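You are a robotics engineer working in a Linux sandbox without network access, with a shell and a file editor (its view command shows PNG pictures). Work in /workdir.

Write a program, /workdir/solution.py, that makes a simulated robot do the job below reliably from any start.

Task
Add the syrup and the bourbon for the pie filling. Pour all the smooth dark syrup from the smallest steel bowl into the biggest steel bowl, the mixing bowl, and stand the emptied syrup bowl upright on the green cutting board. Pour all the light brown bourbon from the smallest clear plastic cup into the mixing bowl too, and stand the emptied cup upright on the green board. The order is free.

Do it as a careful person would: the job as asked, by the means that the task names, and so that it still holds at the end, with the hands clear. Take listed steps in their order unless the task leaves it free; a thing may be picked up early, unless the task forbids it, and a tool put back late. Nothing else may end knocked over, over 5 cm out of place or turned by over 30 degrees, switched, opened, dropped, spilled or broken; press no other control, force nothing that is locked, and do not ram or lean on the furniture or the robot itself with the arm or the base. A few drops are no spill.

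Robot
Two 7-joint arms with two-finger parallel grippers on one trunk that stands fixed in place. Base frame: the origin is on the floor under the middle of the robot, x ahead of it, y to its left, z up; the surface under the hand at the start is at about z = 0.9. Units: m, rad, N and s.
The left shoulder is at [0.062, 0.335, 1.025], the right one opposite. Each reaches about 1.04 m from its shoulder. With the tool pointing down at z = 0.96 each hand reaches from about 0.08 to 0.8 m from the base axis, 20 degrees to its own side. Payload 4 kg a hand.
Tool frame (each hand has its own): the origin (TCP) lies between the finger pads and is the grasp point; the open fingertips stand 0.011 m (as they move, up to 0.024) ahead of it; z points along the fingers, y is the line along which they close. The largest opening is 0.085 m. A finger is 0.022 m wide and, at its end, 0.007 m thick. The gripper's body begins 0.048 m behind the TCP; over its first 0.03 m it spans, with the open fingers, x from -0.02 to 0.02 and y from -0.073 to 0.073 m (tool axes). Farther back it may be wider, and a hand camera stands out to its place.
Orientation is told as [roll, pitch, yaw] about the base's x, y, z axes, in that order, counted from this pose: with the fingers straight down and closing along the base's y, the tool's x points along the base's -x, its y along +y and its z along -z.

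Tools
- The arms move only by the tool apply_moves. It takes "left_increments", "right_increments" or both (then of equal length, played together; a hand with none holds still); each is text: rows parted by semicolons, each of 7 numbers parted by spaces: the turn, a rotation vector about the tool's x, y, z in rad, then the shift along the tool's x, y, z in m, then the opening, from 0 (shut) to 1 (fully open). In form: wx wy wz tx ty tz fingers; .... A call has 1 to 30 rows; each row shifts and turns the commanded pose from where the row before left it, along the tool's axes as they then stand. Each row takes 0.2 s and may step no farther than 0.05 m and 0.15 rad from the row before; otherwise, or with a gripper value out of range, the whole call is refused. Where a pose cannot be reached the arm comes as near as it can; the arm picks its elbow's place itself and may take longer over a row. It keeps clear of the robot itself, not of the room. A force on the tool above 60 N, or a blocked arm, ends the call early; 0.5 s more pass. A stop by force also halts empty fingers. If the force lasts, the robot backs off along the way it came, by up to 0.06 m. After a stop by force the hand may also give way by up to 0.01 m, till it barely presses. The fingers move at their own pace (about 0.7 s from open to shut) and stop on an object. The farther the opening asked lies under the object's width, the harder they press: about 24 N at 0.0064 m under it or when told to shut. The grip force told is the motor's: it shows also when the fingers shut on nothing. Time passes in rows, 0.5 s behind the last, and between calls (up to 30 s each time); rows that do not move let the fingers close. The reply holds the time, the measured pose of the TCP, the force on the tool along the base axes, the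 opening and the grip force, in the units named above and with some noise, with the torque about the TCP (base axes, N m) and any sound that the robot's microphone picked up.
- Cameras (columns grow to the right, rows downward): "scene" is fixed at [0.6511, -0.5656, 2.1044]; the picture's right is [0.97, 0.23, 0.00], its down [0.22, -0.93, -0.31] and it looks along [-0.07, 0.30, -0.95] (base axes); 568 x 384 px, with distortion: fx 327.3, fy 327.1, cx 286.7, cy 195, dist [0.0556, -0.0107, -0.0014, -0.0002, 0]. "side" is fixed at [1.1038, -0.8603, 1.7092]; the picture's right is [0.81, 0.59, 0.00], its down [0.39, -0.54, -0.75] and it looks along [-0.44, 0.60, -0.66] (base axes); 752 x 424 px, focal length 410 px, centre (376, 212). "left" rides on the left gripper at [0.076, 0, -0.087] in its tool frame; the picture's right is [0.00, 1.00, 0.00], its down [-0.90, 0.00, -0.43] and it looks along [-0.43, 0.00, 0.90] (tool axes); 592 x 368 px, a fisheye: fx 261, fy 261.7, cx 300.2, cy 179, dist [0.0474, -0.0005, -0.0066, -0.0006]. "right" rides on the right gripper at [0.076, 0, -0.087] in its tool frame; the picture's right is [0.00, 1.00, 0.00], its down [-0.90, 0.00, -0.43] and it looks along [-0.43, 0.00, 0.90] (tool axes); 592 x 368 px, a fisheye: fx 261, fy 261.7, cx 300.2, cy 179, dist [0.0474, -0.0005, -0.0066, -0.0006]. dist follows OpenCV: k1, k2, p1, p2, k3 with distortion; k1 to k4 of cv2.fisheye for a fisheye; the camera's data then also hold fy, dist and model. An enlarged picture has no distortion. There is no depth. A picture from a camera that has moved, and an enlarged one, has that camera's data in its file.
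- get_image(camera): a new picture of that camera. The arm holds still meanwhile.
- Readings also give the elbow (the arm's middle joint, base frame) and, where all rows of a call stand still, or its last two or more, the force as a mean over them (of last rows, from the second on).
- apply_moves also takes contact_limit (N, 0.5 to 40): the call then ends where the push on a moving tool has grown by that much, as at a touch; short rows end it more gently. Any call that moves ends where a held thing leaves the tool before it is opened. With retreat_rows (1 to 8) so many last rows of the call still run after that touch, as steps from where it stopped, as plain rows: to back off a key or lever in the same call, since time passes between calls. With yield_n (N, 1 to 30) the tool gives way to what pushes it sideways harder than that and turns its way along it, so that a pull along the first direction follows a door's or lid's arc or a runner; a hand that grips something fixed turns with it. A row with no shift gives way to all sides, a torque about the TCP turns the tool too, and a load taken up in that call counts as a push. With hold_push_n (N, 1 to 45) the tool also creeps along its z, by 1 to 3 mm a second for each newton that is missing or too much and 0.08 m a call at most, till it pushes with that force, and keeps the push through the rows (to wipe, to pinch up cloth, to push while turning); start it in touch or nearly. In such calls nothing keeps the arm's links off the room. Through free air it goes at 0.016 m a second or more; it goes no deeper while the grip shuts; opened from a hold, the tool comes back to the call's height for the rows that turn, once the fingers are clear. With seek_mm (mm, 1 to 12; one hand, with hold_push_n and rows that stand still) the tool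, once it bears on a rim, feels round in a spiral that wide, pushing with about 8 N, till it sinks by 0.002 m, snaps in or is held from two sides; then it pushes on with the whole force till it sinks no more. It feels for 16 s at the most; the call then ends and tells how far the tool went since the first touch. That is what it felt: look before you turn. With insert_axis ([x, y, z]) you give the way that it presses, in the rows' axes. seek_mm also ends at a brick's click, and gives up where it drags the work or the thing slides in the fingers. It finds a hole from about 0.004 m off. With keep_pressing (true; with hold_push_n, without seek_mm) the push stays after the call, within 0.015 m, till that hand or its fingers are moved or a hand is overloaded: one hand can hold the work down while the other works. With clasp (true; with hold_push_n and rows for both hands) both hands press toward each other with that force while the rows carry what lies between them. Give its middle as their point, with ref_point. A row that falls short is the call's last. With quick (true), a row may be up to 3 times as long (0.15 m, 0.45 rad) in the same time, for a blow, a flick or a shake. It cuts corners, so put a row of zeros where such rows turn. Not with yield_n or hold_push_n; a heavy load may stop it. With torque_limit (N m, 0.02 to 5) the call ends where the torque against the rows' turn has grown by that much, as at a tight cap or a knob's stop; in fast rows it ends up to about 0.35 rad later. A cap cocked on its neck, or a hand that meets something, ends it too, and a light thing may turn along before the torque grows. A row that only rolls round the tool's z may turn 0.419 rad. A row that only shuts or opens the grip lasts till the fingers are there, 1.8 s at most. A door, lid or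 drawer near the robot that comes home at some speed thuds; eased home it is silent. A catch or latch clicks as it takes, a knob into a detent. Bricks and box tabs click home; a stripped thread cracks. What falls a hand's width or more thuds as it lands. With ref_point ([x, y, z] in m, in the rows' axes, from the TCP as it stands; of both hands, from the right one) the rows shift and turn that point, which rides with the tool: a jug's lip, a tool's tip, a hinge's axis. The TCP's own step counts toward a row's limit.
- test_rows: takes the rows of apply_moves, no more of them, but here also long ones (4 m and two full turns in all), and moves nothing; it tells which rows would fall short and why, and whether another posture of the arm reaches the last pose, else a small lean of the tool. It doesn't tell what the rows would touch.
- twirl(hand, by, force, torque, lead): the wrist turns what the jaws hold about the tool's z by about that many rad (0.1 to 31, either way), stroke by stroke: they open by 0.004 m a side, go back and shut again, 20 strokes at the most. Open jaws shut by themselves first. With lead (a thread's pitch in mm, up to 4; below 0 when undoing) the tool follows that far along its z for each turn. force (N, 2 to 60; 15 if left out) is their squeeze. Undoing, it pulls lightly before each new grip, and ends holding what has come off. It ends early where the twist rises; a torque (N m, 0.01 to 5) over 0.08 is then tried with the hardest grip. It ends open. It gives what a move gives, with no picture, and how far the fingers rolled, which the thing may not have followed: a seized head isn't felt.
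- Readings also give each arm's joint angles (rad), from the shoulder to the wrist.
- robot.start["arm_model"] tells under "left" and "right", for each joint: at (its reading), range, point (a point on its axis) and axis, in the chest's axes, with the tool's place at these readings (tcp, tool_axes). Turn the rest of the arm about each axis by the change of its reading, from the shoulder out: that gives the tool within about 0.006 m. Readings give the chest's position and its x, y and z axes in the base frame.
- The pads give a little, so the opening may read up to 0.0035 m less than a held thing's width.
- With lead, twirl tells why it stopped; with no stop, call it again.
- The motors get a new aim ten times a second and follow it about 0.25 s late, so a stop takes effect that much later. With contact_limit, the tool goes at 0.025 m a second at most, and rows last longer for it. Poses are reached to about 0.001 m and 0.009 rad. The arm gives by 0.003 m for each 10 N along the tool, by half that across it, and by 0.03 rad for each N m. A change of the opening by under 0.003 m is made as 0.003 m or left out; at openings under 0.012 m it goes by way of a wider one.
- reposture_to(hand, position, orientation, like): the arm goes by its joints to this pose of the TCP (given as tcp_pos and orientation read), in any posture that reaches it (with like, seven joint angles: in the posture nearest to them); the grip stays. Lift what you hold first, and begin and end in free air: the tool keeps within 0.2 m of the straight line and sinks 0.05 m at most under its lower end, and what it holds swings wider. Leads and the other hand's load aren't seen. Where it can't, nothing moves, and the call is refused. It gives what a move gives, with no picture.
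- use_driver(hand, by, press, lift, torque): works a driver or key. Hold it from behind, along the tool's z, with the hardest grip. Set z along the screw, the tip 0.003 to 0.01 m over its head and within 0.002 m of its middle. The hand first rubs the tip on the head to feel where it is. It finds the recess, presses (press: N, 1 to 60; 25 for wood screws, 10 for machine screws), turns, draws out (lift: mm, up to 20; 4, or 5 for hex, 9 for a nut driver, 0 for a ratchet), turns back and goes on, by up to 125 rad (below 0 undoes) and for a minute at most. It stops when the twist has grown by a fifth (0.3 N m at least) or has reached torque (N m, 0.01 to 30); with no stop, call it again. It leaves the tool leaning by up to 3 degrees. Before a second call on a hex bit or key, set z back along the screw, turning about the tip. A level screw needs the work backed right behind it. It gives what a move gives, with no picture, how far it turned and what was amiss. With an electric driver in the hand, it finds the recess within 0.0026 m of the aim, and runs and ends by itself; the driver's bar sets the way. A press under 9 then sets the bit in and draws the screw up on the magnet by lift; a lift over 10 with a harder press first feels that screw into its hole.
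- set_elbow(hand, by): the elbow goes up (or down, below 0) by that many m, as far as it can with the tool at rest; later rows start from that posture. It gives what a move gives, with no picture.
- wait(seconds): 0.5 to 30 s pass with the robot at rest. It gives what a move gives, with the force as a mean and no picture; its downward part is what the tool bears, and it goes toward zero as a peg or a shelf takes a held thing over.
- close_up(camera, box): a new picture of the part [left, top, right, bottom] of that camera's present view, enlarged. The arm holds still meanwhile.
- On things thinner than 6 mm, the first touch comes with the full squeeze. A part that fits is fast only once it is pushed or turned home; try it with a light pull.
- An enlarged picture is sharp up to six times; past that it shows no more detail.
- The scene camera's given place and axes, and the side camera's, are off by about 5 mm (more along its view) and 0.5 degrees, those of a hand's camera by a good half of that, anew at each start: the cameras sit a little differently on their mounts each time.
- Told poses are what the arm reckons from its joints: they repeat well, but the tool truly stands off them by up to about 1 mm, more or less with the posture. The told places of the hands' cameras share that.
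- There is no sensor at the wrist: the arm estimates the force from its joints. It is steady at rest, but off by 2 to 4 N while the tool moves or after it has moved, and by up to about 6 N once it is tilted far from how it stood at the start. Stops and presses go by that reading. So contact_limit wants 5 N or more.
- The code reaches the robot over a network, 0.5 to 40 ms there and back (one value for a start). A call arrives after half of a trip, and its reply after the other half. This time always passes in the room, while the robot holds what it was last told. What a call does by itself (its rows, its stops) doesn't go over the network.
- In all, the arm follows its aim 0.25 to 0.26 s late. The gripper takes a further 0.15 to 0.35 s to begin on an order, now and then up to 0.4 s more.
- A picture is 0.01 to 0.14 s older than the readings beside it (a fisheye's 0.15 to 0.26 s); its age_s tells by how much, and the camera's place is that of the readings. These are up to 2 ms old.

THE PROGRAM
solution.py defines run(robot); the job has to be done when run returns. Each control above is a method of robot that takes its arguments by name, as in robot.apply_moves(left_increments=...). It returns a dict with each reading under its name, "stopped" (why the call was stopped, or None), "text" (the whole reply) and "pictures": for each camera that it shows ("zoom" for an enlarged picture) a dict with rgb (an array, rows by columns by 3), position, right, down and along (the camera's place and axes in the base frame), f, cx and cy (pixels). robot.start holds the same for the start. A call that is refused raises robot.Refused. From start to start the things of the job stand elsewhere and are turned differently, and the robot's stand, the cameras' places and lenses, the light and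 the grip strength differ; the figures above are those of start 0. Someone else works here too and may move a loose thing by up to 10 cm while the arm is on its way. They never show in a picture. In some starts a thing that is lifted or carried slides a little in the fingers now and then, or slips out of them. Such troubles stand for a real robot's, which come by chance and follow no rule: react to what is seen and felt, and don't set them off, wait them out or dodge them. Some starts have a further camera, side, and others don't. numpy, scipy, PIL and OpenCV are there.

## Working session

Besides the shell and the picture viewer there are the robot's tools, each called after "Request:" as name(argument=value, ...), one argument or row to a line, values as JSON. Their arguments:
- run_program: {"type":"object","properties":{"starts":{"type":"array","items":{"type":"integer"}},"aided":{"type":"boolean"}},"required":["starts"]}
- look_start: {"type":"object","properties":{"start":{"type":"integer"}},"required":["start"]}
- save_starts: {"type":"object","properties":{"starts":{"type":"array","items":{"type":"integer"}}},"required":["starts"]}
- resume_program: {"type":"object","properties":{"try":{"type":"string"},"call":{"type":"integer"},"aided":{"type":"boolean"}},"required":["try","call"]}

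Start 0 reads:
t: 0.0
left_tcp_pos: [0.3577, 0.1166, 1.2722]
left_orientation: [-0.002, -0.004, 0.0]
left_ft_force: [0.0, 0.0, 0.0]
left_moment: [0.0, 0.0, 0.0]
left_grip_width: 0.0853
left_grip_force: 0.1
left_joint angles: [0.442, 0.22, -0.271, 0.876, 0.066, 2.049, 2.466]
left_elbow: [0.144, 0.2969, 1.436]
right_tcp_pos: [0.3499, -0.1383, 1.272]
right_orientation: [0.002, 0.0, -0.002]
right_ft_force: [0.0, 0.0, 0.0]
right_moment: [0.0, 0.0, 0.0]
right_grip_width: 0.0853
right_grip_force: 0.1
right_joint angles: [0.501, 0.162, -0.108, 0.944, 0.019, 2.035, 2.541]
right_elbow: [0.1217, -0.302, 1.4399]
chest position: [0.0002, 0.0002, 1.0246]
chest axes: [[1.0, 0.0, 0.0], [0.0, 1.0, 0.0], [0.0, 0.0, 1.0]]
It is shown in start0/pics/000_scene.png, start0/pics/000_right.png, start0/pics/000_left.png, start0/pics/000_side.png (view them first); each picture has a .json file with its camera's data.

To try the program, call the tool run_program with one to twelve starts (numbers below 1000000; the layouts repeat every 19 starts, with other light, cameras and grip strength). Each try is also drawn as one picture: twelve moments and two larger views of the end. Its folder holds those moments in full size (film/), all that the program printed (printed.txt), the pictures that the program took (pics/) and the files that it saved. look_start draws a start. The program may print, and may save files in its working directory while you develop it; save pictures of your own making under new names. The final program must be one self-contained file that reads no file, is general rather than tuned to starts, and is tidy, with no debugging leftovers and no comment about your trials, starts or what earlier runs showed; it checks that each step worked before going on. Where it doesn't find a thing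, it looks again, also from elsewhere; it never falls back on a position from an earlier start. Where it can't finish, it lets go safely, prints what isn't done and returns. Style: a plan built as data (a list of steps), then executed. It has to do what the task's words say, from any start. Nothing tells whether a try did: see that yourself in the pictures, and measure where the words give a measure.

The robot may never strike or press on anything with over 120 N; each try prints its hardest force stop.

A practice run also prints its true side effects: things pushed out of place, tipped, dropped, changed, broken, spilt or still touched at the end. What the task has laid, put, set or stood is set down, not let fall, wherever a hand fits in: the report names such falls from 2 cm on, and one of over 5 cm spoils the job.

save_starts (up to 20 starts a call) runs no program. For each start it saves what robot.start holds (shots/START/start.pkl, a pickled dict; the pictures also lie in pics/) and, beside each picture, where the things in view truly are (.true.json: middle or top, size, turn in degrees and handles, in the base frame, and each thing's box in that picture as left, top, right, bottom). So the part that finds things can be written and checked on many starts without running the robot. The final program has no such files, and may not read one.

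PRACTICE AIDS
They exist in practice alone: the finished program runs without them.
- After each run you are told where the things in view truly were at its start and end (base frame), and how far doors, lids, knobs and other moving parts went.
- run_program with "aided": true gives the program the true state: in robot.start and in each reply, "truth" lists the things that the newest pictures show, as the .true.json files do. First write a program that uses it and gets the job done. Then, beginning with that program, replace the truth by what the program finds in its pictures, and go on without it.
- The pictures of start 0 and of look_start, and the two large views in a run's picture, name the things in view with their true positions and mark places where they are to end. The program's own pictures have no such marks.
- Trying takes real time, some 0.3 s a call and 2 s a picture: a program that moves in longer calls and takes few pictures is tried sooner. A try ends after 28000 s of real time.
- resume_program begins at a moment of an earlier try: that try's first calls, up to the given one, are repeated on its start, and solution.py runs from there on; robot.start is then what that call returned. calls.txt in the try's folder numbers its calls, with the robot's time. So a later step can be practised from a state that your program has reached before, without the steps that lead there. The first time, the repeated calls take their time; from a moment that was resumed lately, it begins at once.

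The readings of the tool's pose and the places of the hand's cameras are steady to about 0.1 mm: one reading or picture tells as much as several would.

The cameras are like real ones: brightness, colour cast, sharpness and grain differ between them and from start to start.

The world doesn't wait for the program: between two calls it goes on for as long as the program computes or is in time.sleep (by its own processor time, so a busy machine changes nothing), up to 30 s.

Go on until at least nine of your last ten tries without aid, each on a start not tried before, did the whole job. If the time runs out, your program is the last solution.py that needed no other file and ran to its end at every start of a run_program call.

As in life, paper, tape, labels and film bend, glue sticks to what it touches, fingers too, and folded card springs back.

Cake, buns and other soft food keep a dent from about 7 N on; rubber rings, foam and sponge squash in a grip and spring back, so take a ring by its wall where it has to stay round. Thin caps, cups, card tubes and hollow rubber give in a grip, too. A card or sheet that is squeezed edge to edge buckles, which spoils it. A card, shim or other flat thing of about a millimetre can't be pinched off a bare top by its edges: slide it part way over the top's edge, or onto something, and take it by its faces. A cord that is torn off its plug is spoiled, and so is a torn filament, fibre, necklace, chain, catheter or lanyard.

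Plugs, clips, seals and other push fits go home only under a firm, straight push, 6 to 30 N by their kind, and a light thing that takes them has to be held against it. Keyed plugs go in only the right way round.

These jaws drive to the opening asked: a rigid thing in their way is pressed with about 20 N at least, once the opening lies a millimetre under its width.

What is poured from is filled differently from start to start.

```bash
cd /workdir; ls -laR . | head -60; nproc; free -g; python3 -V; cat start0/pics/*.json
```

```text
.:
total 16
drwxr-xr-x  4 agent agent 4096 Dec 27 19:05 .
drwxr-xr-x 22 root  root  4096 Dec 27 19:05 ..
drwxr-xr-x  2 agent agent 4096 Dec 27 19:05 pics
drwxr-xr-x  3 agent agent 4096 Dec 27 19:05 start0

./pics:
total 8
drwxr-xr-x 2 agent agent 4096 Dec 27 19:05 .
drwxr-xr-x 4 agent agent 4096 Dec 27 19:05 ..

./start0:
total 12
drwxr-xr-x 3 agent agent 4096 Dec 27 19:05 .
drwxr-xr-x 4 agent agent 4096 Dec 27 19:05 ..
drwxr-xr-x 2 agent agent 4096 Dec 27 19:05 pics

./start0/pics:
total 1448
drwxr-xr-x 2 agent agent   4096 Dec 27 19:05 .
drwxr-xr-x 3 agent agent   4096 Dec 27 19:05 ..
-rw-r--r-- 1 agent agent    274 Jan  1  1970 000_left.json
-rw-r--r-- 1 agent agent 361847 Jan  1  1970 000_left.png
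-rw-r--r-- 1 agent agent    273 Jan  1  1970 000_right.json
-rw-r--r-- 1 agent agent 316236 Jan  1  1970 000_right.png
-rw-r--r-- 1 agent agent    276 Jan  1  1970 000_scene.json
-rw-r--r-- 1 agent agent 295760 Jan  1  1970 000_scene.png
-rw-r--r-- 1 agent agent    197 Jan  1  1970 000_side.json
-rw-r--r-- 1 agent agent 472900 Jan  1  1970 000_side.png
2
               total        used        free      shared  buff/cache   available
Mem:               3           0           3           0           0           3
Swap:              0           0           0
Python 3.13.15
{"position": [0.2829, 0.1167, 1.357], "right": [-0.0001, 1.0, -0.0018], "down": [0.9016, 0.0008, 0.4327], "along": [0.4327, -0.0016, -0.9016], "f": 261.0, "cx": 300.2, "cy": 179.0, "fy": 261.7, "dist": [0.0474, -0.0005, -0.0066, -0.0006], "model": "fisheye", "age_s": 0.235}{"position": [0.2738, -0.1384, 1.358], "right": [0.0012, 1.0, 0.0011], "down": [0.9025, -0.0015, 0.4306], "along": [0.4306, 0.0004, -0.9025], "f": 261.0, "cx": 300.2, "cy": 179.0, "fy": 261.7, "dist": [0.0474, -0.0005, -0.0066, -0.0006], "model": "fisheye", "age_s": 0.199}{"position": [0.6511, -0.5656, 2.1044], "right": [0.9736, 0.2281, 0.0], "down": [0.2169, -0.9259, -0.3091], "along": [-0.0705, 0.301, -0.951], "f": 327.3, "cx": 286.7, "cy": 195.0, "fy": 327.1, "dist": [0.0556, -0.0107, -0.0014, -0.0002, 0], "model": "radial", "age_s": 0.015}{"position": [1.1038, -0.8603, 1.7092], "right": [0.8092, 0.5875, 0.0], "down": [0.3904, -0.5378, -0.7472], "along": [-0.439, 0.6047, -0.6646], "f": 410.5, "cx": 376.0, "cy": 212.0, "age_s": 0.047}
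```

View /workdir/start0/pics/000_scene.png

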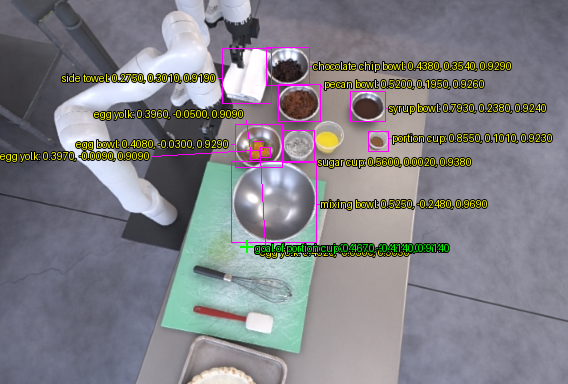

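View /workdir/start0/pics/000_right.png

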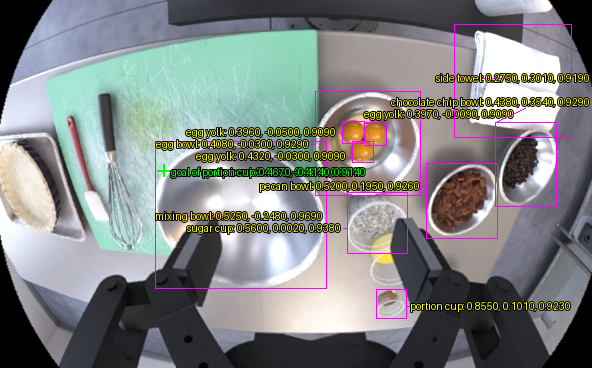

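View /workdir/start0/pics/000_left.png

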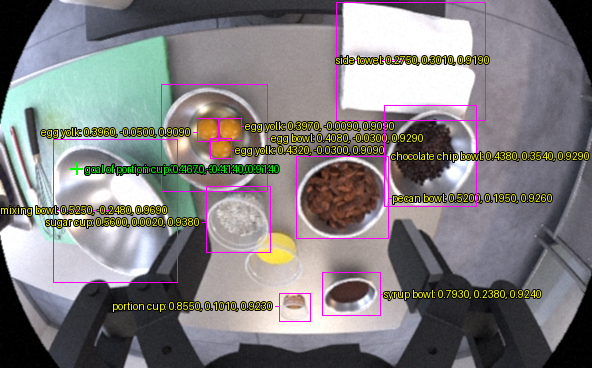

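View /workdir/start0/pics/000_side.png

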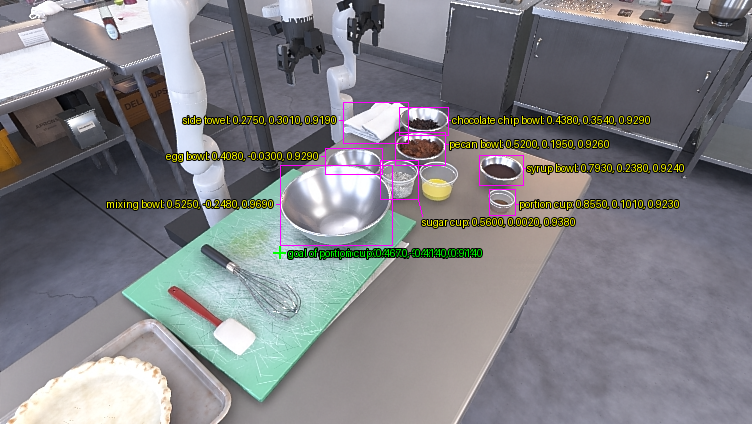

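Request:
save_starts(
  starts=[0,1,2,3,4,5,6,7,8,9,10,11,12,13,14,15,16,17,18],
)

```text
shots/0: start.pkl, pics/000_scene.true.json, pics/000_right.true.json, pics/000_left.true.json, pics/000_side.true.json
shots/1: start.pkl, pics/000_scene.true.json, pics/000_right.true.json, pics/000_left.true.json, pics/000_side.true.json
shots/2: start.pkl, pics/000_scene.true.json, pics/000_right.true.json, pics/000_left.true.json, pics/000_side.true.json
shots/3: start.pkl, pics/000_scene.true.json, pics/000_right.true.json, pics/000_left.true.json, pics/000_side.true.json
shots/4: start.pkl, pics/000_scene.true.json, pics/000_right.true.json, pics/000_left.true.json, pics/000_side.true.json
shots/5: start.pkl, pics/000_scene.true.json, pics/000_right.true.json, pics/000_left.true.json, pics/000_side.true.json
shots/6: start.pkl, pics/000_scene.true.json, pics/000_right.true.json, pics/000_left.true.json, pics/000_side.true.json
shots/7: start.pkl, pics/000_scene.true.json, pics/000_right.true.json, pics/000_left.true.json, pics/000_side.true.json
shots/8: start.pkl, pics/000_scene.true.json, pics/000_right.true.json, pics/000_left.true.json, pics/000_side.true.json
shots/9: start.pkl, pics/000_scene.true.json, pics/000_right.true.json, pics/000_left.true.json, pics/000_side.true.json
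shots/10: start.pkl, pics/000_scene.true.json, pics/000_right.true.json, pics/000_left.true.json, pics/000_side.true.json
shots/11: start.pkl, pics/000_scene.true.json, pics/000_right.true.json, pics/000_left.true.json, pics/000_side.true.json
shots/12: start.pkl, pics/000_scene.true.json, pics/000_right.true.json, pics/000_left.true.json, pics/000_side.true.json
shots/13: start.pkl, pics/000_scene.true.json, pics/000_right.true.json, pics/000_left.true.json, pics/000_side.true.json
shots/14: start.pkl, pics/000_scene.true.json, pics/000_right.true.json, pics/000_left.true.json, pics/000_side.true.json
shots/15: start.pkl, pics/000_scene.true.json, pics/000_right.true.json, pics/000_left.true.json, pics/000_side.true.json
shots/16: start.pkl, pics/000_scene.true.json, pics/000_right.true.json, pics/000_left.true.json, pics/000_side.true.json
shots/17: start.pkl, pics/000_scene.true.json, pics/000_right.true.json, pics/000_left.true.json, pics/000_side.true.json
shots/18: start.pkl, pics/000_scene.true.json, pics/000_right.true.json, pics/000_left.true.json, pics/000_side.true.json
```

```bash
cd /workdir; ls -R shots/0; cat shots/0/pics/000_scene.true.json; echo; python3 -c "
import pickle
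s=pickle.load(open('shots/0/start.pkl','rb'))
for k,v in s.items():
    if k=='pictures':
        for c,p in v.items():
            print(c,{kk:(vv.shape if hasattr(vv,'shape') and kk=='rgb' else vv) for kk,vv in p.items()})
    else: print(k,repr(v))
"; pip list 2>/dev/null
```

```text
shots/0:
pics
start.pkl

shots/0/pics:
000_left.json
000_left.png
000_left.true.json
000_right.json
000_right.png
000_right.true.json
000_scene.json
000_scene.png
000_scene.true.json
000_side.json
000_side.png
000_side.true.json
{"time_s": 0.0, "things": [{"name": "syrup bowl", "centre": [0.793, 0.238, 0.924], "size": [0.125, 0.125, 0.049], "yaw": -93.0, "tilt": 0, "foot_top_z": [0.9, 0.949], "box": [350, 91, 385, 121]}, {"name": "mixing bowl", "centre": [0.525, -0.248, 0.969], "size": [0.281, 0.281, 0.109], "yaw": 90.0, "tilt": 0, "foot_top_z": [0.914, 1.024], "box": [231, 161, 316, 242]}, {"name": "green cutting board", "top": [0.467, -0.414, 0.914], "size": [0.56, 0.42], "yaw": 90.0}, {"name": "portion cup", "centre": [0.855, 0.101, 0.923], "size": [0.07, 0.068, 0.046], "yaw": 119.0, "tilt": 0, "foot_top_z": [0.9, 0.946], "box": [368, 131, 388, 151]}, {"name": "egg bowl", "centre": [0.408, -0.03, 0.929], "size": [0.171, 0.171, 0.057], "yaw": 90.0, "tilt": 0, "foot_top_z": [0.9, 0.957], "box": [235, 124, 282, 167]}, {"name": "egg yolk", "centre": [0.396, -0.05, 0.909], "corners": [[0.377, -0.039, 0.908], [0.385, -0.069, 0.908], [0.414, -0.061, 0.909], [0.407, -0.032, 0.91]], "top_z": 0.918, "box": [250, 150, 260, 159]}, {"name": "egg yolk", "centre": [0.397, -0.009, 0.909], "corners": [[0.382, -0.025, 0.907], [0.411, -0.024, 0.907], [0.412, 0.006, 0.906], [0.386, 0.009, 0.908]], "top_z": 0.918, "box": [253, 141, 263, 150]}, {"name": "egg yolk", "centre": [0.432, -0.03, 0.909], "corners":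 [[0.411, -0.033, 0.908], [0.431, -0.052, 0.909], [0.453, -0.03, 0.908], [0.432, -0.009, 0.909]], "top_z": 0.918, "box": [260, 147, 270, 157]}, {"name": "pecan bowl", "centre": [0.52, 0.195, 0.926], "size": [0.159, 0.159, 0.052], "yaw": 90.0, "tilt": 0, "foot_top_z": [0.9, 0.952], "box": [278, 84, 320, 121]}, {"name": "side towel", "centre": [0.275, 0.301, 0.919], "corners": [[0.192, 0.415, 0.894], [0.189, 0.183, 0.932], [0.36, 0.187, 0.919], [0.361, 0.414, 0.914]], "top_z": 0.954, "own_corners": [[0.189, 0.183, 0.932], [0.227, 0.198, 0.925], [0.308, 0.196, 0.932], [0.302, 0.191, 0.927]], "lies_open": 0.15, "box": [222, 48, 271, 103]}, {"name": "sugar cup", "centre": [0.56, 0.002, 0.938], "size": [0.11, 0.107, 0.076], "yaw": 90.0, "tilt": 0, "foot_top_z": [0.9, 0.976], "box": [283, 130, 314, 162]}, {"name": "chocolate chip bowl", "centre": [0.438, 0.354, 0.929], "size": [0.171, 0.171, 0.057], "yaw": 90.0, "tilt": 0, "foot_top_z": [0.9, 0.957], "box": [266, 47, 309, 85]}]}
stopped None
text 't: 0.0\nleft_tcp_pos: [0.3577, 0.1166, 1.2722]\nleft_orientation: [-0.002, -0.004, 0.0]\nleft_ft_force: [0.0, 0.0, 0.0]\nleft_moment: [0.0, 0.0, 0.0]\nleft_grip_width: 0.0853\nleft_grip_force: 0.1\nleft_joint angles: [0.442, 0.22, -0.271, 0.876, 0.066, 2.049, 2.466]\nleft_elbow: [0.144, 0.2969, 1.436]\nright_tcp_pos: [0.3499, -0.1383, 1.272]\nright_orientation: [0.002, 0.0, -0.002]\nright_ft_force: [0.0, 0.0, 0.0]\nright_moment: [0.0, 0.0, 0.0]\nright_grip_width: 0.0853\nright_grip_force: 0.1\nright_joint angles: [0.501, 0.162, -0.108, 0.944, 0.019, 2.035, 2.541]\nright_elbow: [0.1217, -0.302, 1.4399]\nchest position: [0.0002, 0.0002, 1.0246]\nchest axes: [[1.0, 0.0, 0.0], [0.0, 1.0, 0.0], [0.0, 0.0, 1.0]]'
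t 0.0
left_tcp_pos [0.3577, 0.1166, 1.2722]
left_orientation [-0.002, -0.004, 0.0]
left_ft_force [0.0, 0.0, 0.0]
left_moment [0.0, 0.0, 0.0]
left_grip_width 0.0853
left_grip_force 0.1
left_joint angles [0.442, 0.22, -0.271, 0.876, 0.066, 2.049, 2.466]
left_elbow [0.144, 0.2969, 1.436]
right_tcp_pos [0.3499, -0.1383, 1.272]
right_orientation [0.002, 0.0, -0.002]
right_ft_force [0.0, 0.0, 0.0]
right_moment [0.0, 0.0, 0.0]
right_grip_width 0.0853
right_grip_force 0.1
right_joint angles [0.501, 0.162, -0.108, 0.944, 0.019, 2.035, 2.541]
right_elbow [0.1217, -0.302, 1.4399]
chest position [0.0002, 0.0002, 1.0246]
chest axes [[1.0, 0.0, 0.0], [0.0, 1.0, 0.0], [0.0, 0.0, 1.0]]
scene {'position': array([ 0.6511, -0.5656,  2.1044]), 'right': array([0.9736, 0.2281, 0.    ]), 'down': array([ 0.2169, -0.9259, -0.3091]), 'along': array([-0.0705,  0.301 , -0.951 ]), 'f': 327.3, 'cx': 286.7, 'cy': 195.0, 'fy': 327.1, 'dist': array([ 0.0556, -0.0107, -0.0014, -0.0002,  0.    ]), 'model': 'radial', 'age_s': 0.015, 'rgb': (384, 568, 3)}
right {'position': array([ 0.2738, -0.1384,  1.358 ]), 'right': array([0.0012, 1.    , 0.0011]), 'down': array([ 0.9025, -0.0015,  0.4306]), 'along': array([ 4.306e-01,  4.000e-04, -9.025e-01]), 'f': 261.0, 'cx': 300.2, 'cy': 179.0, 'fy': 261.7, 'dist': array([ 0.0474, -0.0005, -0.0066, -0.0006]), 'model': 'fisheye', 'age_s': 0.199, 'rgb': (368, 592, 3)}
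left {'position': array([0.2829, 0.1167, 1.357 ]), 'right': array([-1.0e-04,  1.0e+00, -1.8e-03]), 'down': array([9.016e-01, 8.000e-04, 4.327e-01]), 'along': array([ 0.4327, -0.0016, -0.9016]), 'f': 261.0, 'cx': 300.2, 'cy': 179.0, 'fy': 261.7, 'dist': array([ 0.0474, -0.0005, -0.0066, -0.0006]), 'model': 'fisheye', 'age_s': 0.235, 'rgb': (368, 592, 3)}
side {'position': array([ 1.1038, -0.8603,  1.7092]), 'right': array([0.8092, 0.5875, 0.    ]), 'down': array([ 0.3904, -0.5378, -0.7472]), 'along': array([-0.439 ,  0.6047, -0.6646]), 'f': 410.5, 'cx': 376.0, 'cy': 212.0, 'age_s': 0.047, 'rgb': (424, 752, 3)}
arm_model {'left': {'at': [0.44139, 0.22009, -0.27088, 0.87581, 0.06597, 2.04937, 2.46632], 'range': [[-3.05433, 3.05433], [-2.19911, 2.19911], [-3.05433, 3.05433], [0.03491, 2.53073], [-3.05433, 3.05433], [-2.04204, 2.04204], [-3.05433, 3.05433]], 'point': [[0.06, 0.33, -0.1284], [0.0623, 0.3349, 0.0], [0.1065, 0.321, 0.2053], [0.1439, 0.2965, 0.411], [0.2839, 0.1762, 0.508], [0.3571, 0.1174, 0.5571], [0.3574, 0.1169, 0.3896]], 'axis': [[0.0, 0.0, -1.0], [0.4272, 0.9042, 0.0], [0.1974, -0.0932, 0.9759], [0.6477, 0.7596, -0.0584], [0.6916, -0.554, 0.4635], [0.6252, 0.7805, 0.0001], [0.0026, -0.002, -1.0]], 'slides': [False, False, False, False, False, False, False], 'tcp': [0.3578, 0.1166, 0.2476], 'tool_axes': [[-1.0, 0.0, -0.0026], [0.0, 1.0, -0.002], [0.0026, -0.002, -1.0]]}, 'right': {'at': [0.50056, 0.16249, -0.10873, 0.94352, 0.0192, 2.0354, 2.5412], 'range': [[-3.05433, 3.05433], [-2.19911, 2.19911], [-3.05433, 3.05433], [0.03491, 2.53073], [-3.05433, 3.05433], [-2.04204, 2.04204], [-3.05433, 3.05433]], 'point': [[0.06, -0.33, -0.1284], [0.0626, -0.3347, 0.0], [0.0955, -0.324, 0.2076], [0.1217, -0.3024, 0.4153], [0.2719, -0.1922, 0.509], [0.3499, -0.1387, 0.5566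], [0.35, -0.1384, 0.3892]], 'axis': [[0.0, 0.0, 1.0], [-0.4798, 0.8774, 0.0], [-0.1419, -0.0776, -0.9868], [-0.5709, 0.8208, 0.0175], [-0.738, -0.5037, -0.4491], [-0.5639, 0.8258, 0.0004], [-0.0006, -0.001, 1.0]], 'slides': [False, False, False, False, False, False, False], 'tcp': [0.35, -0.1383, 0.2471], 'tool_axes': [[-1.0, 0.0013, -0.0006], [0.0013, 1.0, 0.001], [0.0006, 0.001, -1.0]]}}
```

```bash
cd /workdir; mkdir -p dev; cat > dev/mont.py <<'E'
import pickle,json,numpy as np,cv2
from PIL import Image
ims=[]
for s in range(19):
    st=pickle.load(open(f'shots/{s}/start.pkl','rb'))
    im=st['pictures']['scene']['rgb'].copy()
    cv2.putText(im,str(s),(5,25),0,1,(255,255,0),2)
    ims.append(cv2.resize(im,(568,384)))
    print(s,list(st['pictures']),st['pictures']['scene']['rgb'].shape,np.round(st['pictures']['scene']['position'],2),st['pictures']['scene']['f'],st['left_tcp_pos'],st['right_tcp_pos'], st['chest position'])
    T={}
    for c in st['pictures']:
        for t in json.load(open(f'shots/{s}/pics/000_{c}.true.json'))['things']: T[t['name']]=t
    for n,t in T.items():
        if n=='egg yolk': continue
        print('    ',n,t.get('centre',t.get('top')),t.get('size'),t.get('yaw'),t.get('foot_top_z'))
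ims.append(np.zeros_like(ims[0]))
for k in range(0,20,6):
    x=ims[k:k+6]
    while len(x)<6:x.append(np.zeros_like(ims[0]))
    Image.fromarray(np.vstack([np.hstack(x[:3]),np.hstack(x[3:])])).save(f'dev/m{k//6}.png')
E
python3 dev/mont.py; python3 -c "import cv2,scipy,numpy;print(cv2.__version__,scipy.__version__,numpy.__version__)"; python3 -c "import matplotlib"; python3 -c "import torch"; python3 -c "import sklearn"; python3 -c "import mujoco"; which gcc
```

```text
0 ['scene', 'right', 'left', 'side'] (384, 568, 3) [ 0.65 -0.57  2.1 ] 327.3 [0.3577, 0.1166, 1.2722] [0.3499, -0.1383, 1.272] [0.0002, 0.0002, 1.0246]
     syrup bowl [0.793, 0.238, 0.924] [0.125, 0.125, 0.049] -93.0 [0.9, 0.949]
     mixing bowl [0.525, -0.248, 0.969] [0.281, 0.281, 0.109] 90.0 [0.914, 1.024]
     green cutting board [0.467, -0.414, 0.914] [0.56, 0.42] 90.0 None
     portion cup [0.855, 0.101, 0.923] [0.07, 0.068, 0.046] 119.0 [0.9, 0.946]
     egg bowl [0.408, -0.03, 0.929] [0.171, 0.171, 0.057] 90.0 [0.9, 0.957]
     pecan bowl [0.52, 0.195, 0.926] [0.159, 0.159, 0.052] 90.0 [0.9, 0.952]
     side towel [0.275, 0.301, 0.919] None None None
     sugar cup [0.56, 0.002, 0.938] [0.11, 0.107, 0.076] 90.0 [0.9, 0.976]
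     chocolate chip bowl [0.438, 0.354, 0.929] [0.171, 0.171, 0.057] 90.0 [0.9, 0.957]
1 ['scene', 'right', 'left', 'side'] (384, 568, 3) [ 0.75 -0.05  2.28] 446.7 [0.3368, 0.544, 1.2725] [0.3266, -0.1863, 1.2725] [0.0001, 0.0, 1.025]
     syrup bowl [0.895, 0.205, 0.924] [0.125, 0.125, 0.049] 171.0 [0.9, 0.949]
     mixing bowl [0.525, -0.248, 0.969] [0.281, 0.281, 0.109] 90.0 [0.914, 1.024]
     green cutting board [0.467, -0.414, 0.914] [0.56, 0.42] 90.0 None
     portion cup [0.816, 0.02, 0.923] [0.07, 0.068, 0.046] 134.0 [0.9, 0.946]
     egg bowl [0.408, -0.03, 0.929] [0.171, 0.171, 0.057] 90.0 [0.9, 0.957]
     chocolate chip bowl [0.438, 0.354, 0.929] [0.171, 0.171, 0.057] 90.0 [0.9, 0.957]
     side towel [0.275, 0.301, 0.919] None None None
2 ['scene', 'right', 'left', 'side'] (384, 568, 3) [ 0.66 -0.32  2.2 ] 310.2 [0.3568, 0.1199, 1.2722] [0.326, -0.1866, 1.2723] [0.0001, 0.0, 1.0246]
     syrup bowl [0.746, 0.35, 0.924] [0.125, 0.125, 0.049] 180.0 [0.9, 0.949]
     mixing bowl [0.475, -0.248, 0.969] [0.281, 0.281, 0.109] 90.0 [0.914, 1.024]
     green cutting board [0.417, -0.414, 0.914] [0.56, 0.42] 90.0 None
     portion cup [0.869, 0.031, 0.923] [0.07, 0.068, 0.046] -50.0 [0.9, 0.946]
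     pecan bowl [0.47, 0.195, 0.926] [0.159, 0.159, 0.052] 90.0 [0.9, 0.952]
     egg bowl [0.358, -0.03, 0.929] [0.171, 0.171, 0.057] 90.0 [0.9, 0.957]
     sugar cup [0.51, 0.002, 0.938] [0.11, 0.107, 0.076] 90.0 [0.9, 0.976]
     side towel [0.225, 0.301, 0.919] None None None
     chocolate chip bowl [0.388, 0.354, 0.929] [0.171, 0.171, 0.057] 90.0 [0.9, 0.957]
     butter cup [0.613, 0.063, 0.938] [0.11, 0.107, 0.076] 90.0 [0.9, 0.976]
     cutting board [0.417, -0.414, 0.908] [0.61, 0.47, 0.013] 92.0 [0.901, 0.914]
     non-slip mat [0.464, -0.385, 0.901] [0.43, 0.412, 0.002] 91.0 [0.9, 0.902]
3 ['scene', 'right', 'left', 'side'] (384, 568, 3) [ 0.62 -0.49  2.18] 306.4 [0.3509, 0.136, 1.2723] [0.335, -0.1721, 1.2721] [-0.0001, -0.0002, 1.0248]
     syrup bowl [0.738, 0.374, 0.924] [0.125, 0.125, 0.049] -17.0 [0.9, 0.949]
     mixing bowl [0.525, -0.248, 0.969] [0.281, 0.281, 0.109] 90.0 [0.914, 1.024]
     green cutting board [0.467, -0.414, 0.914] [0.56, 0.42] 90.0 None
     portion cup [0.796, 0.032, 0.923] [0.07, 0.068, 0.046] 29.0 [0.9, 0.946]
     egg bowl [0.408, -0.03, 0.929] [0.171, 0.171, 0.057] 90.0 [0.9, 0.957]
     pecan bowl [0.52, 0.195, 0.926] [0.159, 0.159, 0.052] 90.0 [0.9, 0.952]
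     side towel [0.275, 0.301, 0.919] None None None
     chocolate chip bowl [0.438, 0.354, 0.929] [0.171, 0.171, 0.057] 90.0 [0.9, 0.957]
     sugar cup [0.56, 0.002, 0.938] [0.11, 0.107, 0.076] 90.0 [0.9, 0.976]
4 ['scene', 'right', 'left', 'side'] (384, 568, 3) [ 0.89 -0.1   2.15] 377.5 [0.3738, 0.3357, 1.1293] [0.2727, -0.2587, 1.2722] [0.0, -0.0001, 1.0249]
     syrup bowl [0.796, 0.112, 0.924] [0.125, 0.125, 0.049] -47.0 [0.9, 0.949]
     mixing bowl [0.475, -0.298, 0.969] [0.281, 0.281, 0.109] 90.0 [0.914, 1.024]
     green cutting board [0.417, -0.464, 0.914] [0.56, 0.42] 90.0 None
     portion cup [0.931, -0.287, 0.923] [0.07, 0.068, 0.046] 63.0 [0.9, 0.946]
     chocolate chip bowl [0.388, 0.304, 0.929] [0.171, 0.171, 0.057] 90.0 [0.9, 0.957]
     side towel [0.225, 0.251, 0.919] None None None
     pecan bowl [0.47, 0.145, 0.926] [0.159, 0.159, 0.052] 90.0 [0.9, 0.952]
     egg bowl [0.358, -0.08, 0.929] [0.171, 0.171, 0.057] 90.0 [0.9, 0.957]
     cutting board [0.417, -0.464, 0.908] [0.61, 0.47, 0.013] 92.0 [0.901, 0.914]
     butter cup [0.613, 0.013, 0.938] [0.11, 0.107, 0.076] 90.0 [0.9, 0.976]
5 ['scene', 'right', 'left', 'side'] (384, 568, 3) [0.9  0.08 2.1 ] 352.5 [0.3559, 0.1222, 1.2725] [0.3083, -0.2158, 1.2723] [-0.0001, 0.0, 1.0248]
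     syrup bowl [0.846, 0.273, 0.924] [0.125, 0.125, 0.049] -83.0 [0.9, 0.949]
     mixing bowl [0.525, -0.198, 0.969] [0.281, 0.281, 0.109] 90.0 [0.914, 1.024]
     green cutting board [0.467, -0.364, 0.914] [0.56, 0.42] 90.0 None
     portion cup [0.916, -0.227, 0.923] [0.07, 0.068, 0.046] -36.0 [0.9, 0.946]
     egg bowl [0.408, 0.02, 0.929] [0.171, 0.171, 0.057] 90.0 [0.9, 0.957]
     sugar cup [0.56, 0.052, 0.938] [0.11, 0.107, 0.076] 90.0 [0.9, 0.976]
     pecan bowl [0.52, 0.245, 0.926] [0.159, 0.159, 0.052] 90.0 [0.9, 0.952]
     cutting board [0.467, -0.364, 0.908] [0.61, 0.47, 0.013] 92.0 [0.901, 0.914]
     side towel [0.275, 0.351, 0.919] None None None
     balloon whisk [0.479, -0.483, 0.942] [0.358, 0.077, 0.076] -2.0 [0.889, 0.995]
     non-slip mat [0.514, -0.335, 0.901] [0.43, 0.412, 0.002] 91.0 [0.9, 0.902]
6 ['scene', 'right', 'left', 'side'] (384, 568, 3) [ 0.75 -0.19  2.28] 297.4 [0.3064, 0.5786, 1.2723] [0.3533, -0.1295, 1.2724] [0.0001, -0.0, 1.0248]
     syrup bowl [0.816, 0.346, 0.924] [0.125, 0.125, 0.049] -89.0 [0.9, 0.949]
     mixing bowl [0.525, -0.198, 0.969] [0.281, 0.281, 0.109] 90.0 [0.914, 1.024]
     green cutting board [0.467, -0.364, 0.914] [0.56, 0.42] 90.0 None
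     portion cup [0.926, 0.146, 0.923] [0.07, 0.068, 0.046] 155.0 [0.9, 0.946]
     egg bowl [0.408, 0.02, 0.929] [0.171, 0.171, 0.057] 90.0 [0.9, 0.957]
     chocolate chip bowl [0.438, 0.404, 0.929] [0.171, 0.171, 0.057] 90.0 [0.9, 0.957]
     side towel [0.275, 0.351, 0.919] None None None
     sugar cup [0.56, 0.052, 0.938] [0.11, 0.107, 0.076] 90.0 [0.9, 0.976]
     cutting board [0.467, -0.364, 0.908] [0.61, 0.47, 0.013] 92.0 [0.901, 0.914]
7 ['scene', 'right', 'left', 'side'] (384, 568, 3) [ 0.71 -0.31  2.2 ] 320.8 [0.3737, 0.3355, 1.1296] [0.3196, -0.1981, 1.2722] [-0.0002, 0.0001, 1.0248]
     syrup bowl [0.935, 0.241, 0.924] [0.125, 0.125, 0.049] 119.0 [0.9, 0.949]
     mixing bowl [0.525, -0.248, 0.969] [0.281, 0.281, 0.109] 90.0 [0.914, 1.024]
     green cutting board [0.467, -0.414, 0.914] [0.56, 0.42] 90.0 None
     portion cup [0.783, -0.246, 0.923] [0.07, 0.068, 0.046] -20.0 [0.9, 0.946]
     chocolate chip bowl [0.438, 0.354, 0.929] [0.171, 0.171, 0.057] 90.0 [0.9, 0.957]
     side towel [0.275, 0.301, 0.919] None None None
     pecan bowl [0.52, 0.195, 0.926] [0.159, 0.159, 0.052] 90.0 [0.9, 0.952]
     egg bowl [0.408, -0.03, 0.929] [0.171, 0.171, 0.057] 90.0 [0.9, 0.957]
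     sugar cup [0.56, 0.002, 0.938] [0.11, 0.107, 0.076] 90.0 [0.9, 0.976]
     butter cup [0.663, 0.063, 0.938] [0.11, 0.107, 0.076] 90.0 [0.9, 0.976]
     cutting board [0.467, -0.414, 0.908] [0.61, 0.47, 0.013] 92.0 [0.901, 0.914]
8 ['scene', 'right', 'left', 'side'] (384, 568, 3) [ 0.67 -0.56  2.15] 322.5 [0.3734, 0.3353, 1.1296] [0.2972, -0.2306, 1.2721] [-0.0, 0.0, 1.025]
     syrup bowl [0.808, 0.216, 0.924] [0.125, 0.125, 0.049] -104.0 [0.9, 0.949]
     mixing bowl [0.525, -0.298, 0.969] [0.281, 0.281, 0.109] 90.0 [0.914, 1.024]
     green cutting board [0.467, -0.464, 0.914] [0.56, 0.42] 90.0 None
     portion cup [0.783, -0.082, 0.923] [0.07, 0.068, 0.046] -60.0 [0.9, 0.946]
     chocolate chip bowl [0.438, 0.304, 0.929] [0.171, 0.171, 0.057] 90.0 [0.9, 0.957]
     side towel [0.275, 0.251, 0.919] None None None
     pecan bowl [0.52, 0.145, 0.926] [0.159, 0.159, 0.052] 90.0 [0.9, 0.952]
     egg bowl [0.408, -0.08, 0.929] [0.171, 0.171, 0.057] 90.0 [0.9, 0.957]
9 ['scene', 'right', 'left', 'side'] (384, 568, 3) [0.59 0.16 2.19] 343.6 [0.3735, 0.3356, 1.1294] [0.2846, -0.246, 1.2725] [-0.0002, 0.0001, 1.0248]
     syrup bowl [0.717, 0.318, 0.924] [0.125, 0.125, 0.049] -36.0 [0.9, 0.949]
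     mixing bowl [0.475, -0.298, 0.969] [0.281, 0.281, 0.109] 90.0 [0.914, 1.024]
     green cutting board [0.417, -0.464, 0.914] [0.56, 0.42] 90.0 None
     portion cup [0.785, -0.081, 0.923] [0.07, 0.068, 0.046] 12.0 [0.9, 0.946]
     chocolate chip bowl [0.388, 0.304, 0.929] [0.171, 0.171, 0.057] 90.0 [0.9, 0.957]
     side towel [0.225, 0.251, 0.919] None None None
     pecan bowl [0.47, 0.145, 0.926] [0.159, 0.159, 0.052] 90.0 [0.9, 0.952]
     egg bowl [0.358, -0.08, 0.929] [0.171, 0.171, 0.057] 90.0 [0.9, 0.957]
     cutting board [0.417, -0.464, 0.908] [0.61, 0.47, 0.013] 92.0 [0.901, 0.914]
     butter cup [0.613, 0.013, 0.938] [0.11, 0.107, 0.076] 90.0 [0.9, 0.976]
10 ['scene', 'right', 'left', 'side'] (384, 568, 3) [ 0.55 -0.56  2.12] 309.6 [0.3738, 0.3356, 1.129] [0.321, -0.1958, 1.2725] [0.0001, -0.0001, 1.0249]
     syrup bowl [0.756, 0.299, 0.924] [0.125, 0.125, 0.049] 135.0 [0.9, 0.949]
     mixing bowl [0.525, -0.248, 0.969] [0.281, 0.281, 0.109] 90.0 [0.914, 1.024]
     green cutting board [0.467, -0.414, 0.914] [0.56, 0.42] 90.0 None
     portion cup [0.957, -0.044, 0.923] [0.07, 0.068, 0.046] -10.0 [0.9, 0.946]
     chocolate chip bowl [0.438, 0.354, 0.929] [0.171, 0.171, 0.057] 90.0 [0.9, 0.957]
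     side towel [0.275, 0.301, 0.919] None None None
     pecan bowl [0.52, 0.195, 0.926] [0.159, 0.159, 0.052] 90.0 [0.9, 0.952]
     egg bowl [0.408, -0.03, 0.929] [0.171, 0.171, 0.057] 90.0 [0.9, 0.957]
     sugar cup [0.56, 0.002, 0.938] [0.11, 0.107, 0.076] 90.0 [0.9, 0.976]
     butter cup [0.663, 0.063, 0.938] [0.11, 0.107, 0.076] 90.0 [0.9, 0.976]
     cutting board [0.467, -0.414, 0.908] [0.61, 0.47, 0.013] 92.0 [0.901, 0.914]
11 ['scene', 'right', 'left', 'side'] (384, 568, 3) [ 0.64 -0.46  2.18] 307.7 [0.356, 0.1221, 1.2727] [0.322, -0.1944, 1.2728] [0.0001, 0.0, 1.0247]
     syrup bowl [0.738, 0.265, 0.924] [0.125, 0.125, 0.049] -73.0 [0.9, 0.949]
     mixing bowl [0.525, -0.298, 0.969] [0.281, 0.281, 0.109] 90.0 [0.914, 1.024]
     green cutting board [0.467, -0.464, 0.914] [0.56, 0.42] 90.0 None
     portion cup [0.939, -0.098, 0.923] [0.07, 0.068, 0.046] -48.0 [0.9, 0.946]
     egg bowl [0.408, -0.08, 0.929] [0.171, 0.171, 0.057] 90.0 [0.9, 0.957]
     side towel [0.275, 0.251, 0.919] None None None
     pecan bowl [0.52, 0.145, 0.926] [0.159, 0.159, 0.052] 90.0 [0.9, 0.952]
     chocolate chip bowl [0.438, 0.304, 0.929] [0.171, 0.171, 0.057] 90.0 [0.9, 0.957]
     sugar cup [0.56, -0.048, 0.938] [0.11, 0.107, 0.076] 90.0 [0.9, 0.976]
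12 ['scene', 'right', 'left', 'side'] (384, 568, 3) [0.63 0.   2.17] 292.6 [0.3537, 0.1278, 1.2725] [0.3233, -0.1921, 1.2725] [-0.0, -0.0, 1.0248]
     syrup bowl [0.834, 0.28, 0.924] [0.125, 0.125, 0.049] -33.0 [0.9, 0.949]
     mixing bowl [0.525, -0.198, 0.969] [0.281, 0.281, 0.109] 90.0 [0.914, 1.024]
     green cutting board [0.467, -0.364, 0.914] [0.56, 0.42] 90.0 None
     portion cup [0.997, -0.172, 0.923] [0.07, 0.068, 0.046] -143.0 [0.9, 0.946]
     egg bowl [0.408, 0.02, 0.929] [0.171, 0.171, 0.057] 90.0 [0.9, 0.957]
     pecan bowl [0.52, 0.245, 0.926] [0.159, 0.159, 0.052] 90.0 [0.9, 0.952]
     sugar cup [0.56, 0.052, 0.938] [0.11, 0.107, 0.076] 90.0 [0.9, 0.976]
     side towel [0.275, 0.351, 0.919] None None None
     cutting board [0.467, -0.364, 0.908] [0.61, 0.47, 0.013] 92.0 [0.901, 0.914]
     non-slip mat [0.514, -0.335, 0.901] [0.43, 0.412, 0.002] 91.0 [0.9, 0.902]
13 ['scene', 'right', 'left', 'side'] (384, 568, 3) [ 0.81 -0.13  2.18] 462.5 [0.3743, 0.3358, 1.1293] [0.2995, -0.2281, 1.2722] [0.0, -0.0, 1.0248]
     syrup bowl [0.874, 0.175, 0.924] [0.125, 0.125, 0.049] 141.0 [0.9, 0.949]
     mixing bowl [0.525, -0.298, 0.969] [0.281, 0.281, 0.109] 90.0 [0.914, 1.024]
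     green cutting board [0.467, -0.464, 0.914] [0.56, 0.42] 90.0 None
     portion cup [0.855, -0.253, 0.923] [0.07, 0.068, 0.046] 20.0 [0.9, 0.946]
     chocolate chip bowl [0.438, 0.304, 0.929] [0.171, 0.171, 0.057] 90.0 [0.9, 0.957]
     side towel [0.275, 0.251, 0.919] None None None
     pecan bowl [0.52, 0.145, 0.926] [0.159, 0.159, 0.052] 90.0 [0.9, 0.952]
     egg bowl [0.408, -0.08, 0.929] [0.171, 0.171, 0.057] 90.0 [0.9, 0.957]
14 ['scene', 'right', 'left', 'side'] (384, 568, 3) [ 0.82 -0.1   2.15] 350.0 [0.3742, 0.3352, 1.1291] [0.3438, -0.1522, 1.2723] [0.0001, -0.0001, 1.0248]
     syrup bowl [0.881, 0.215, 0.924] [0.125, 0.125, 0.049] 115.0 [0.9, 0.949]
     mixing bowl [0.475, -0.248, 0.969] [0.281, 0.281, 0.109] 90.0 [0.914, 1.024]
     green cutting board [0.417, -0.414, 0.914] [0.56, 0.42] 90.0 None
     portion cup [0.853, 0.047, 0.923] [0.07, 0.068, 0.046] 22.0 [0.9, 0.946]
     chocolate chip bowl [0.388, 0.354, 0.929] [0.171, 0.171, 0.057] 90.0 [0.9, 0.957]
     side towel [0.225, 0.301, 0.919] None None None
     pecan bowl [0.47, 0.195, 0.926] [0.159, 0.159, 0.052] 90.0 [0.9, 0.952]
     egg bowl [0.358, -0.03, 0.929] [0.171, 0.171, 0.057] 90.0 [0.9, 0.957]
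     sugar cup [0.51, 0.002, 0.938] [0.11, 0.107, 0.076] 90.0 [0.9, 0.976]
     butter cup [0.613, 0.063, 0.938] [0.11, 0.107, 0.076] 90.0 [0.9, 0.976]
15 ['scene', 'right', 'left', 'side'] (384, 568, 3) [ 0.7  -0.53  2.17] 317.3 [0.373, 0.3353, 1.1295] [0.3134, -0.2076, 1.2729] [0.0001, -0.0, 1.0248]
     syrup bowl [0.834, 0.293, 0.924] [0.125, 0.125, 0.049] 102.0 [0.9, 0.949]
     mixing bowl [0.475, -0.298, 0.969] [0.281, 0.281, 0.109] 90.0 [0.914, 1.024]
     green cutting board [0.417, -0.464, 0.914] [0.56, 0.42] 90.0 None
     portion cup [0.899, -0.206, 0.923] [0.07, 0.068, 0.046] 147.0 [0.9, 0.946]
     chocolate chip bowl [0.388, 0.304, 0.929] [0.171, 0.171, 0.057] 90.0 [0.9, 0.957]
     side towel [0.225, 0.251, 0.919] None None None
     pecan bowl [0.47, 0.145, 0.926] [0.159, 0.159, 0.052] 90.0 [0.9, 0.952]
     egg bowl [0.358, -0.08, 0.929] [0.171, 0.171, 0.057] 90.0 [0.9, 0.957]
     sugar cup [0.51, -0.048, 0.938] [0.11, 0.107, 0.076] 90.0 [0.9, 0.976]
     butter cup [0.613, 0.013, 0.938] [0.11, 0.107, 0.076] 90.0 [0.9, 0.976]
16 ['scene', 'right', 'left', 'side'] (384, 568, 3) [ 0.94 -0.32  2.16] 401.4 [0.3736, 0.3356, 1.1289] [0.3172, -0.2032, 1.2725] [0.0001, -0.0, 1.0248]
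     syrup bowl [0.801, 0.197, 0.924] [0.125, 0.125, 0.049] 47.0 [0.9, 0.949]
     mixing bowl [0.575, -0.298, 0.969] [0.281, 0.281, 0.109] 90.0 [0.914, 1.024]
     green cutting board [0.517, -0.464, 0.914] [0.56, 0.42] 90.0 None
     portion cup [0.98, -0.231, 0.923] [0.07, 0.068, 0.046] -37.0 [0.9, 0.946]
     side towel [0.325, 0.251, 0.919] None None None
     chocolate chip bowl [0.488, 0.304, 0.929] [0.171, 0.171, 0.057] 90.0 [0.9, 0.957]
     pecan bowl [0.57, 0.145, 0.926] [0.159, 0.159, 0.052] 90.0 [0.9, 0.952]
     egg bowl [0.458, -0.08, 0.929] [0.171, 0.171, 0.057] 90.0 [0.9, 0.957]
17 ['scene', 'right', 'left', 'side'] (384, 568, 3) [ 0.95 -0.06  2.12] 357.3 [0.3731, 0.3352, 1.13] [0.328, -0.1845, 1.2723] [0.0, -0.0002, 1.025]
     syrup bowl [0.83, 0.231, 0.924] [0.125, 0.125, 0.049] 25.0 [0.9, 0.949]
     mixing bowl [0.475, -0.298, 0.969] [0.281, 0.281, 0.109] 90.0 [0.914, 1.024]
     green cutting board [0.417, -0.464, 0.914] [0.56, 0.42] 90.0 None
     portion cup [0.932, -0.086, 0.923] [0.07, 0.068, 0.046] 176.0 [0.9, 0.946]
     chocolate chip bowl [0.388, 0.304, 0.929] [0.171, 0.171, 0.057] 90.0 [0.9, 0.957]
     side towel [0.225, 0.251, 0.919] None None None
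     pecan bowl [0.47, 0.145, 0.926] [0.159, 0.159, 0.052] 90.0 [0.9, 0.952]
     egg bowl [0.358, -0.08, 0.929] [0.171, 0.171, 0.057] 90.0 [0.9, 0.957]
     sugar cup [0.51, -0.048, 0.938] [0.11, 0.107, 0.076] 90.0 [0.9, 0.976]
     butter cup [0.613, 0.013, 0.938] [0.11, 0.107, 0.076] 90.0 [0.9, 0.976]
18 ['scene', 'right', 'left', 'side'] (384, 568, 3) [ 0.73 -0.48  2.13] 339.2 [0.4988, 0.3352, 1.1295] [0.3015, -0.2254, 1.2726] [-0.0002, 0.0001, 1.0248]
     syrup bowl [0.91, 0.201, 0.924] [0.125, 0.125, 0.049] 87.0 [0.9, 0.949]
     mixing bowl [0.525, -0.248, 0.969] [0.281, 0.281, 0.109] 90.0 [0.914, 1.024]
     green cutting board [0.467, -0.414, 0.914] [0.56, 0.42] 90.0 None
     portion cup [0.869, -0.336, 0.923] [0.07, 0.068, 0.046] -116.0 [0.9, 0.946]
     chocolate chip bowl [0.438, 0.354, 0.929] [0.171, 0.171, 0.057] 90.0 [0.9, 0.957]
     pecan bowl [0.52, 0.195, 0.926] [0.159, 0.159, 0.052] 90.0 [0.9, 0.952]
     side towel [0.275, 0.301, 0.919] None None None
     butter cup [0.663, 0.063, 0.938] [0.11, 0.107, 0.076] 90.0 [0.9, 0.976]
     sugar cup [0.56, 0.002, 0.938] [0.11, 0.107, 0.076] 90.0 [0.9, 0.976]
     egg bowl [0.408, -0.03, 0.929] [0.171, 0.171, 0.057] 90.0 [0.9, 0.957]
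     cutting board [0.467, -0.414, 0.908] [0.61, 0.47, 0.013] 92.0 [0.901, 0.914]
4.12.0 1.16.1 2.3.5Traceback (most recent call last):
  File "<string>", line 1, in <module>
    import matplotlib
ModuleNotFoundError: No module named 'matplotlib'
Traceback (most recent call last):
  File "<string>", line 1, in <module>
    import torch
ModuleNotFoundError: No module named 'torch'
Traceback (most recent call last):
  File "<string>", line 1, in <module>
    import sklearn
ModuleNotFoundError: No module named 'sklearn'
which: no gcc in (/usr/local/sbin:/usr/local/bin:/usr/sbin:/usr/bin:/sbin:/bin)
```

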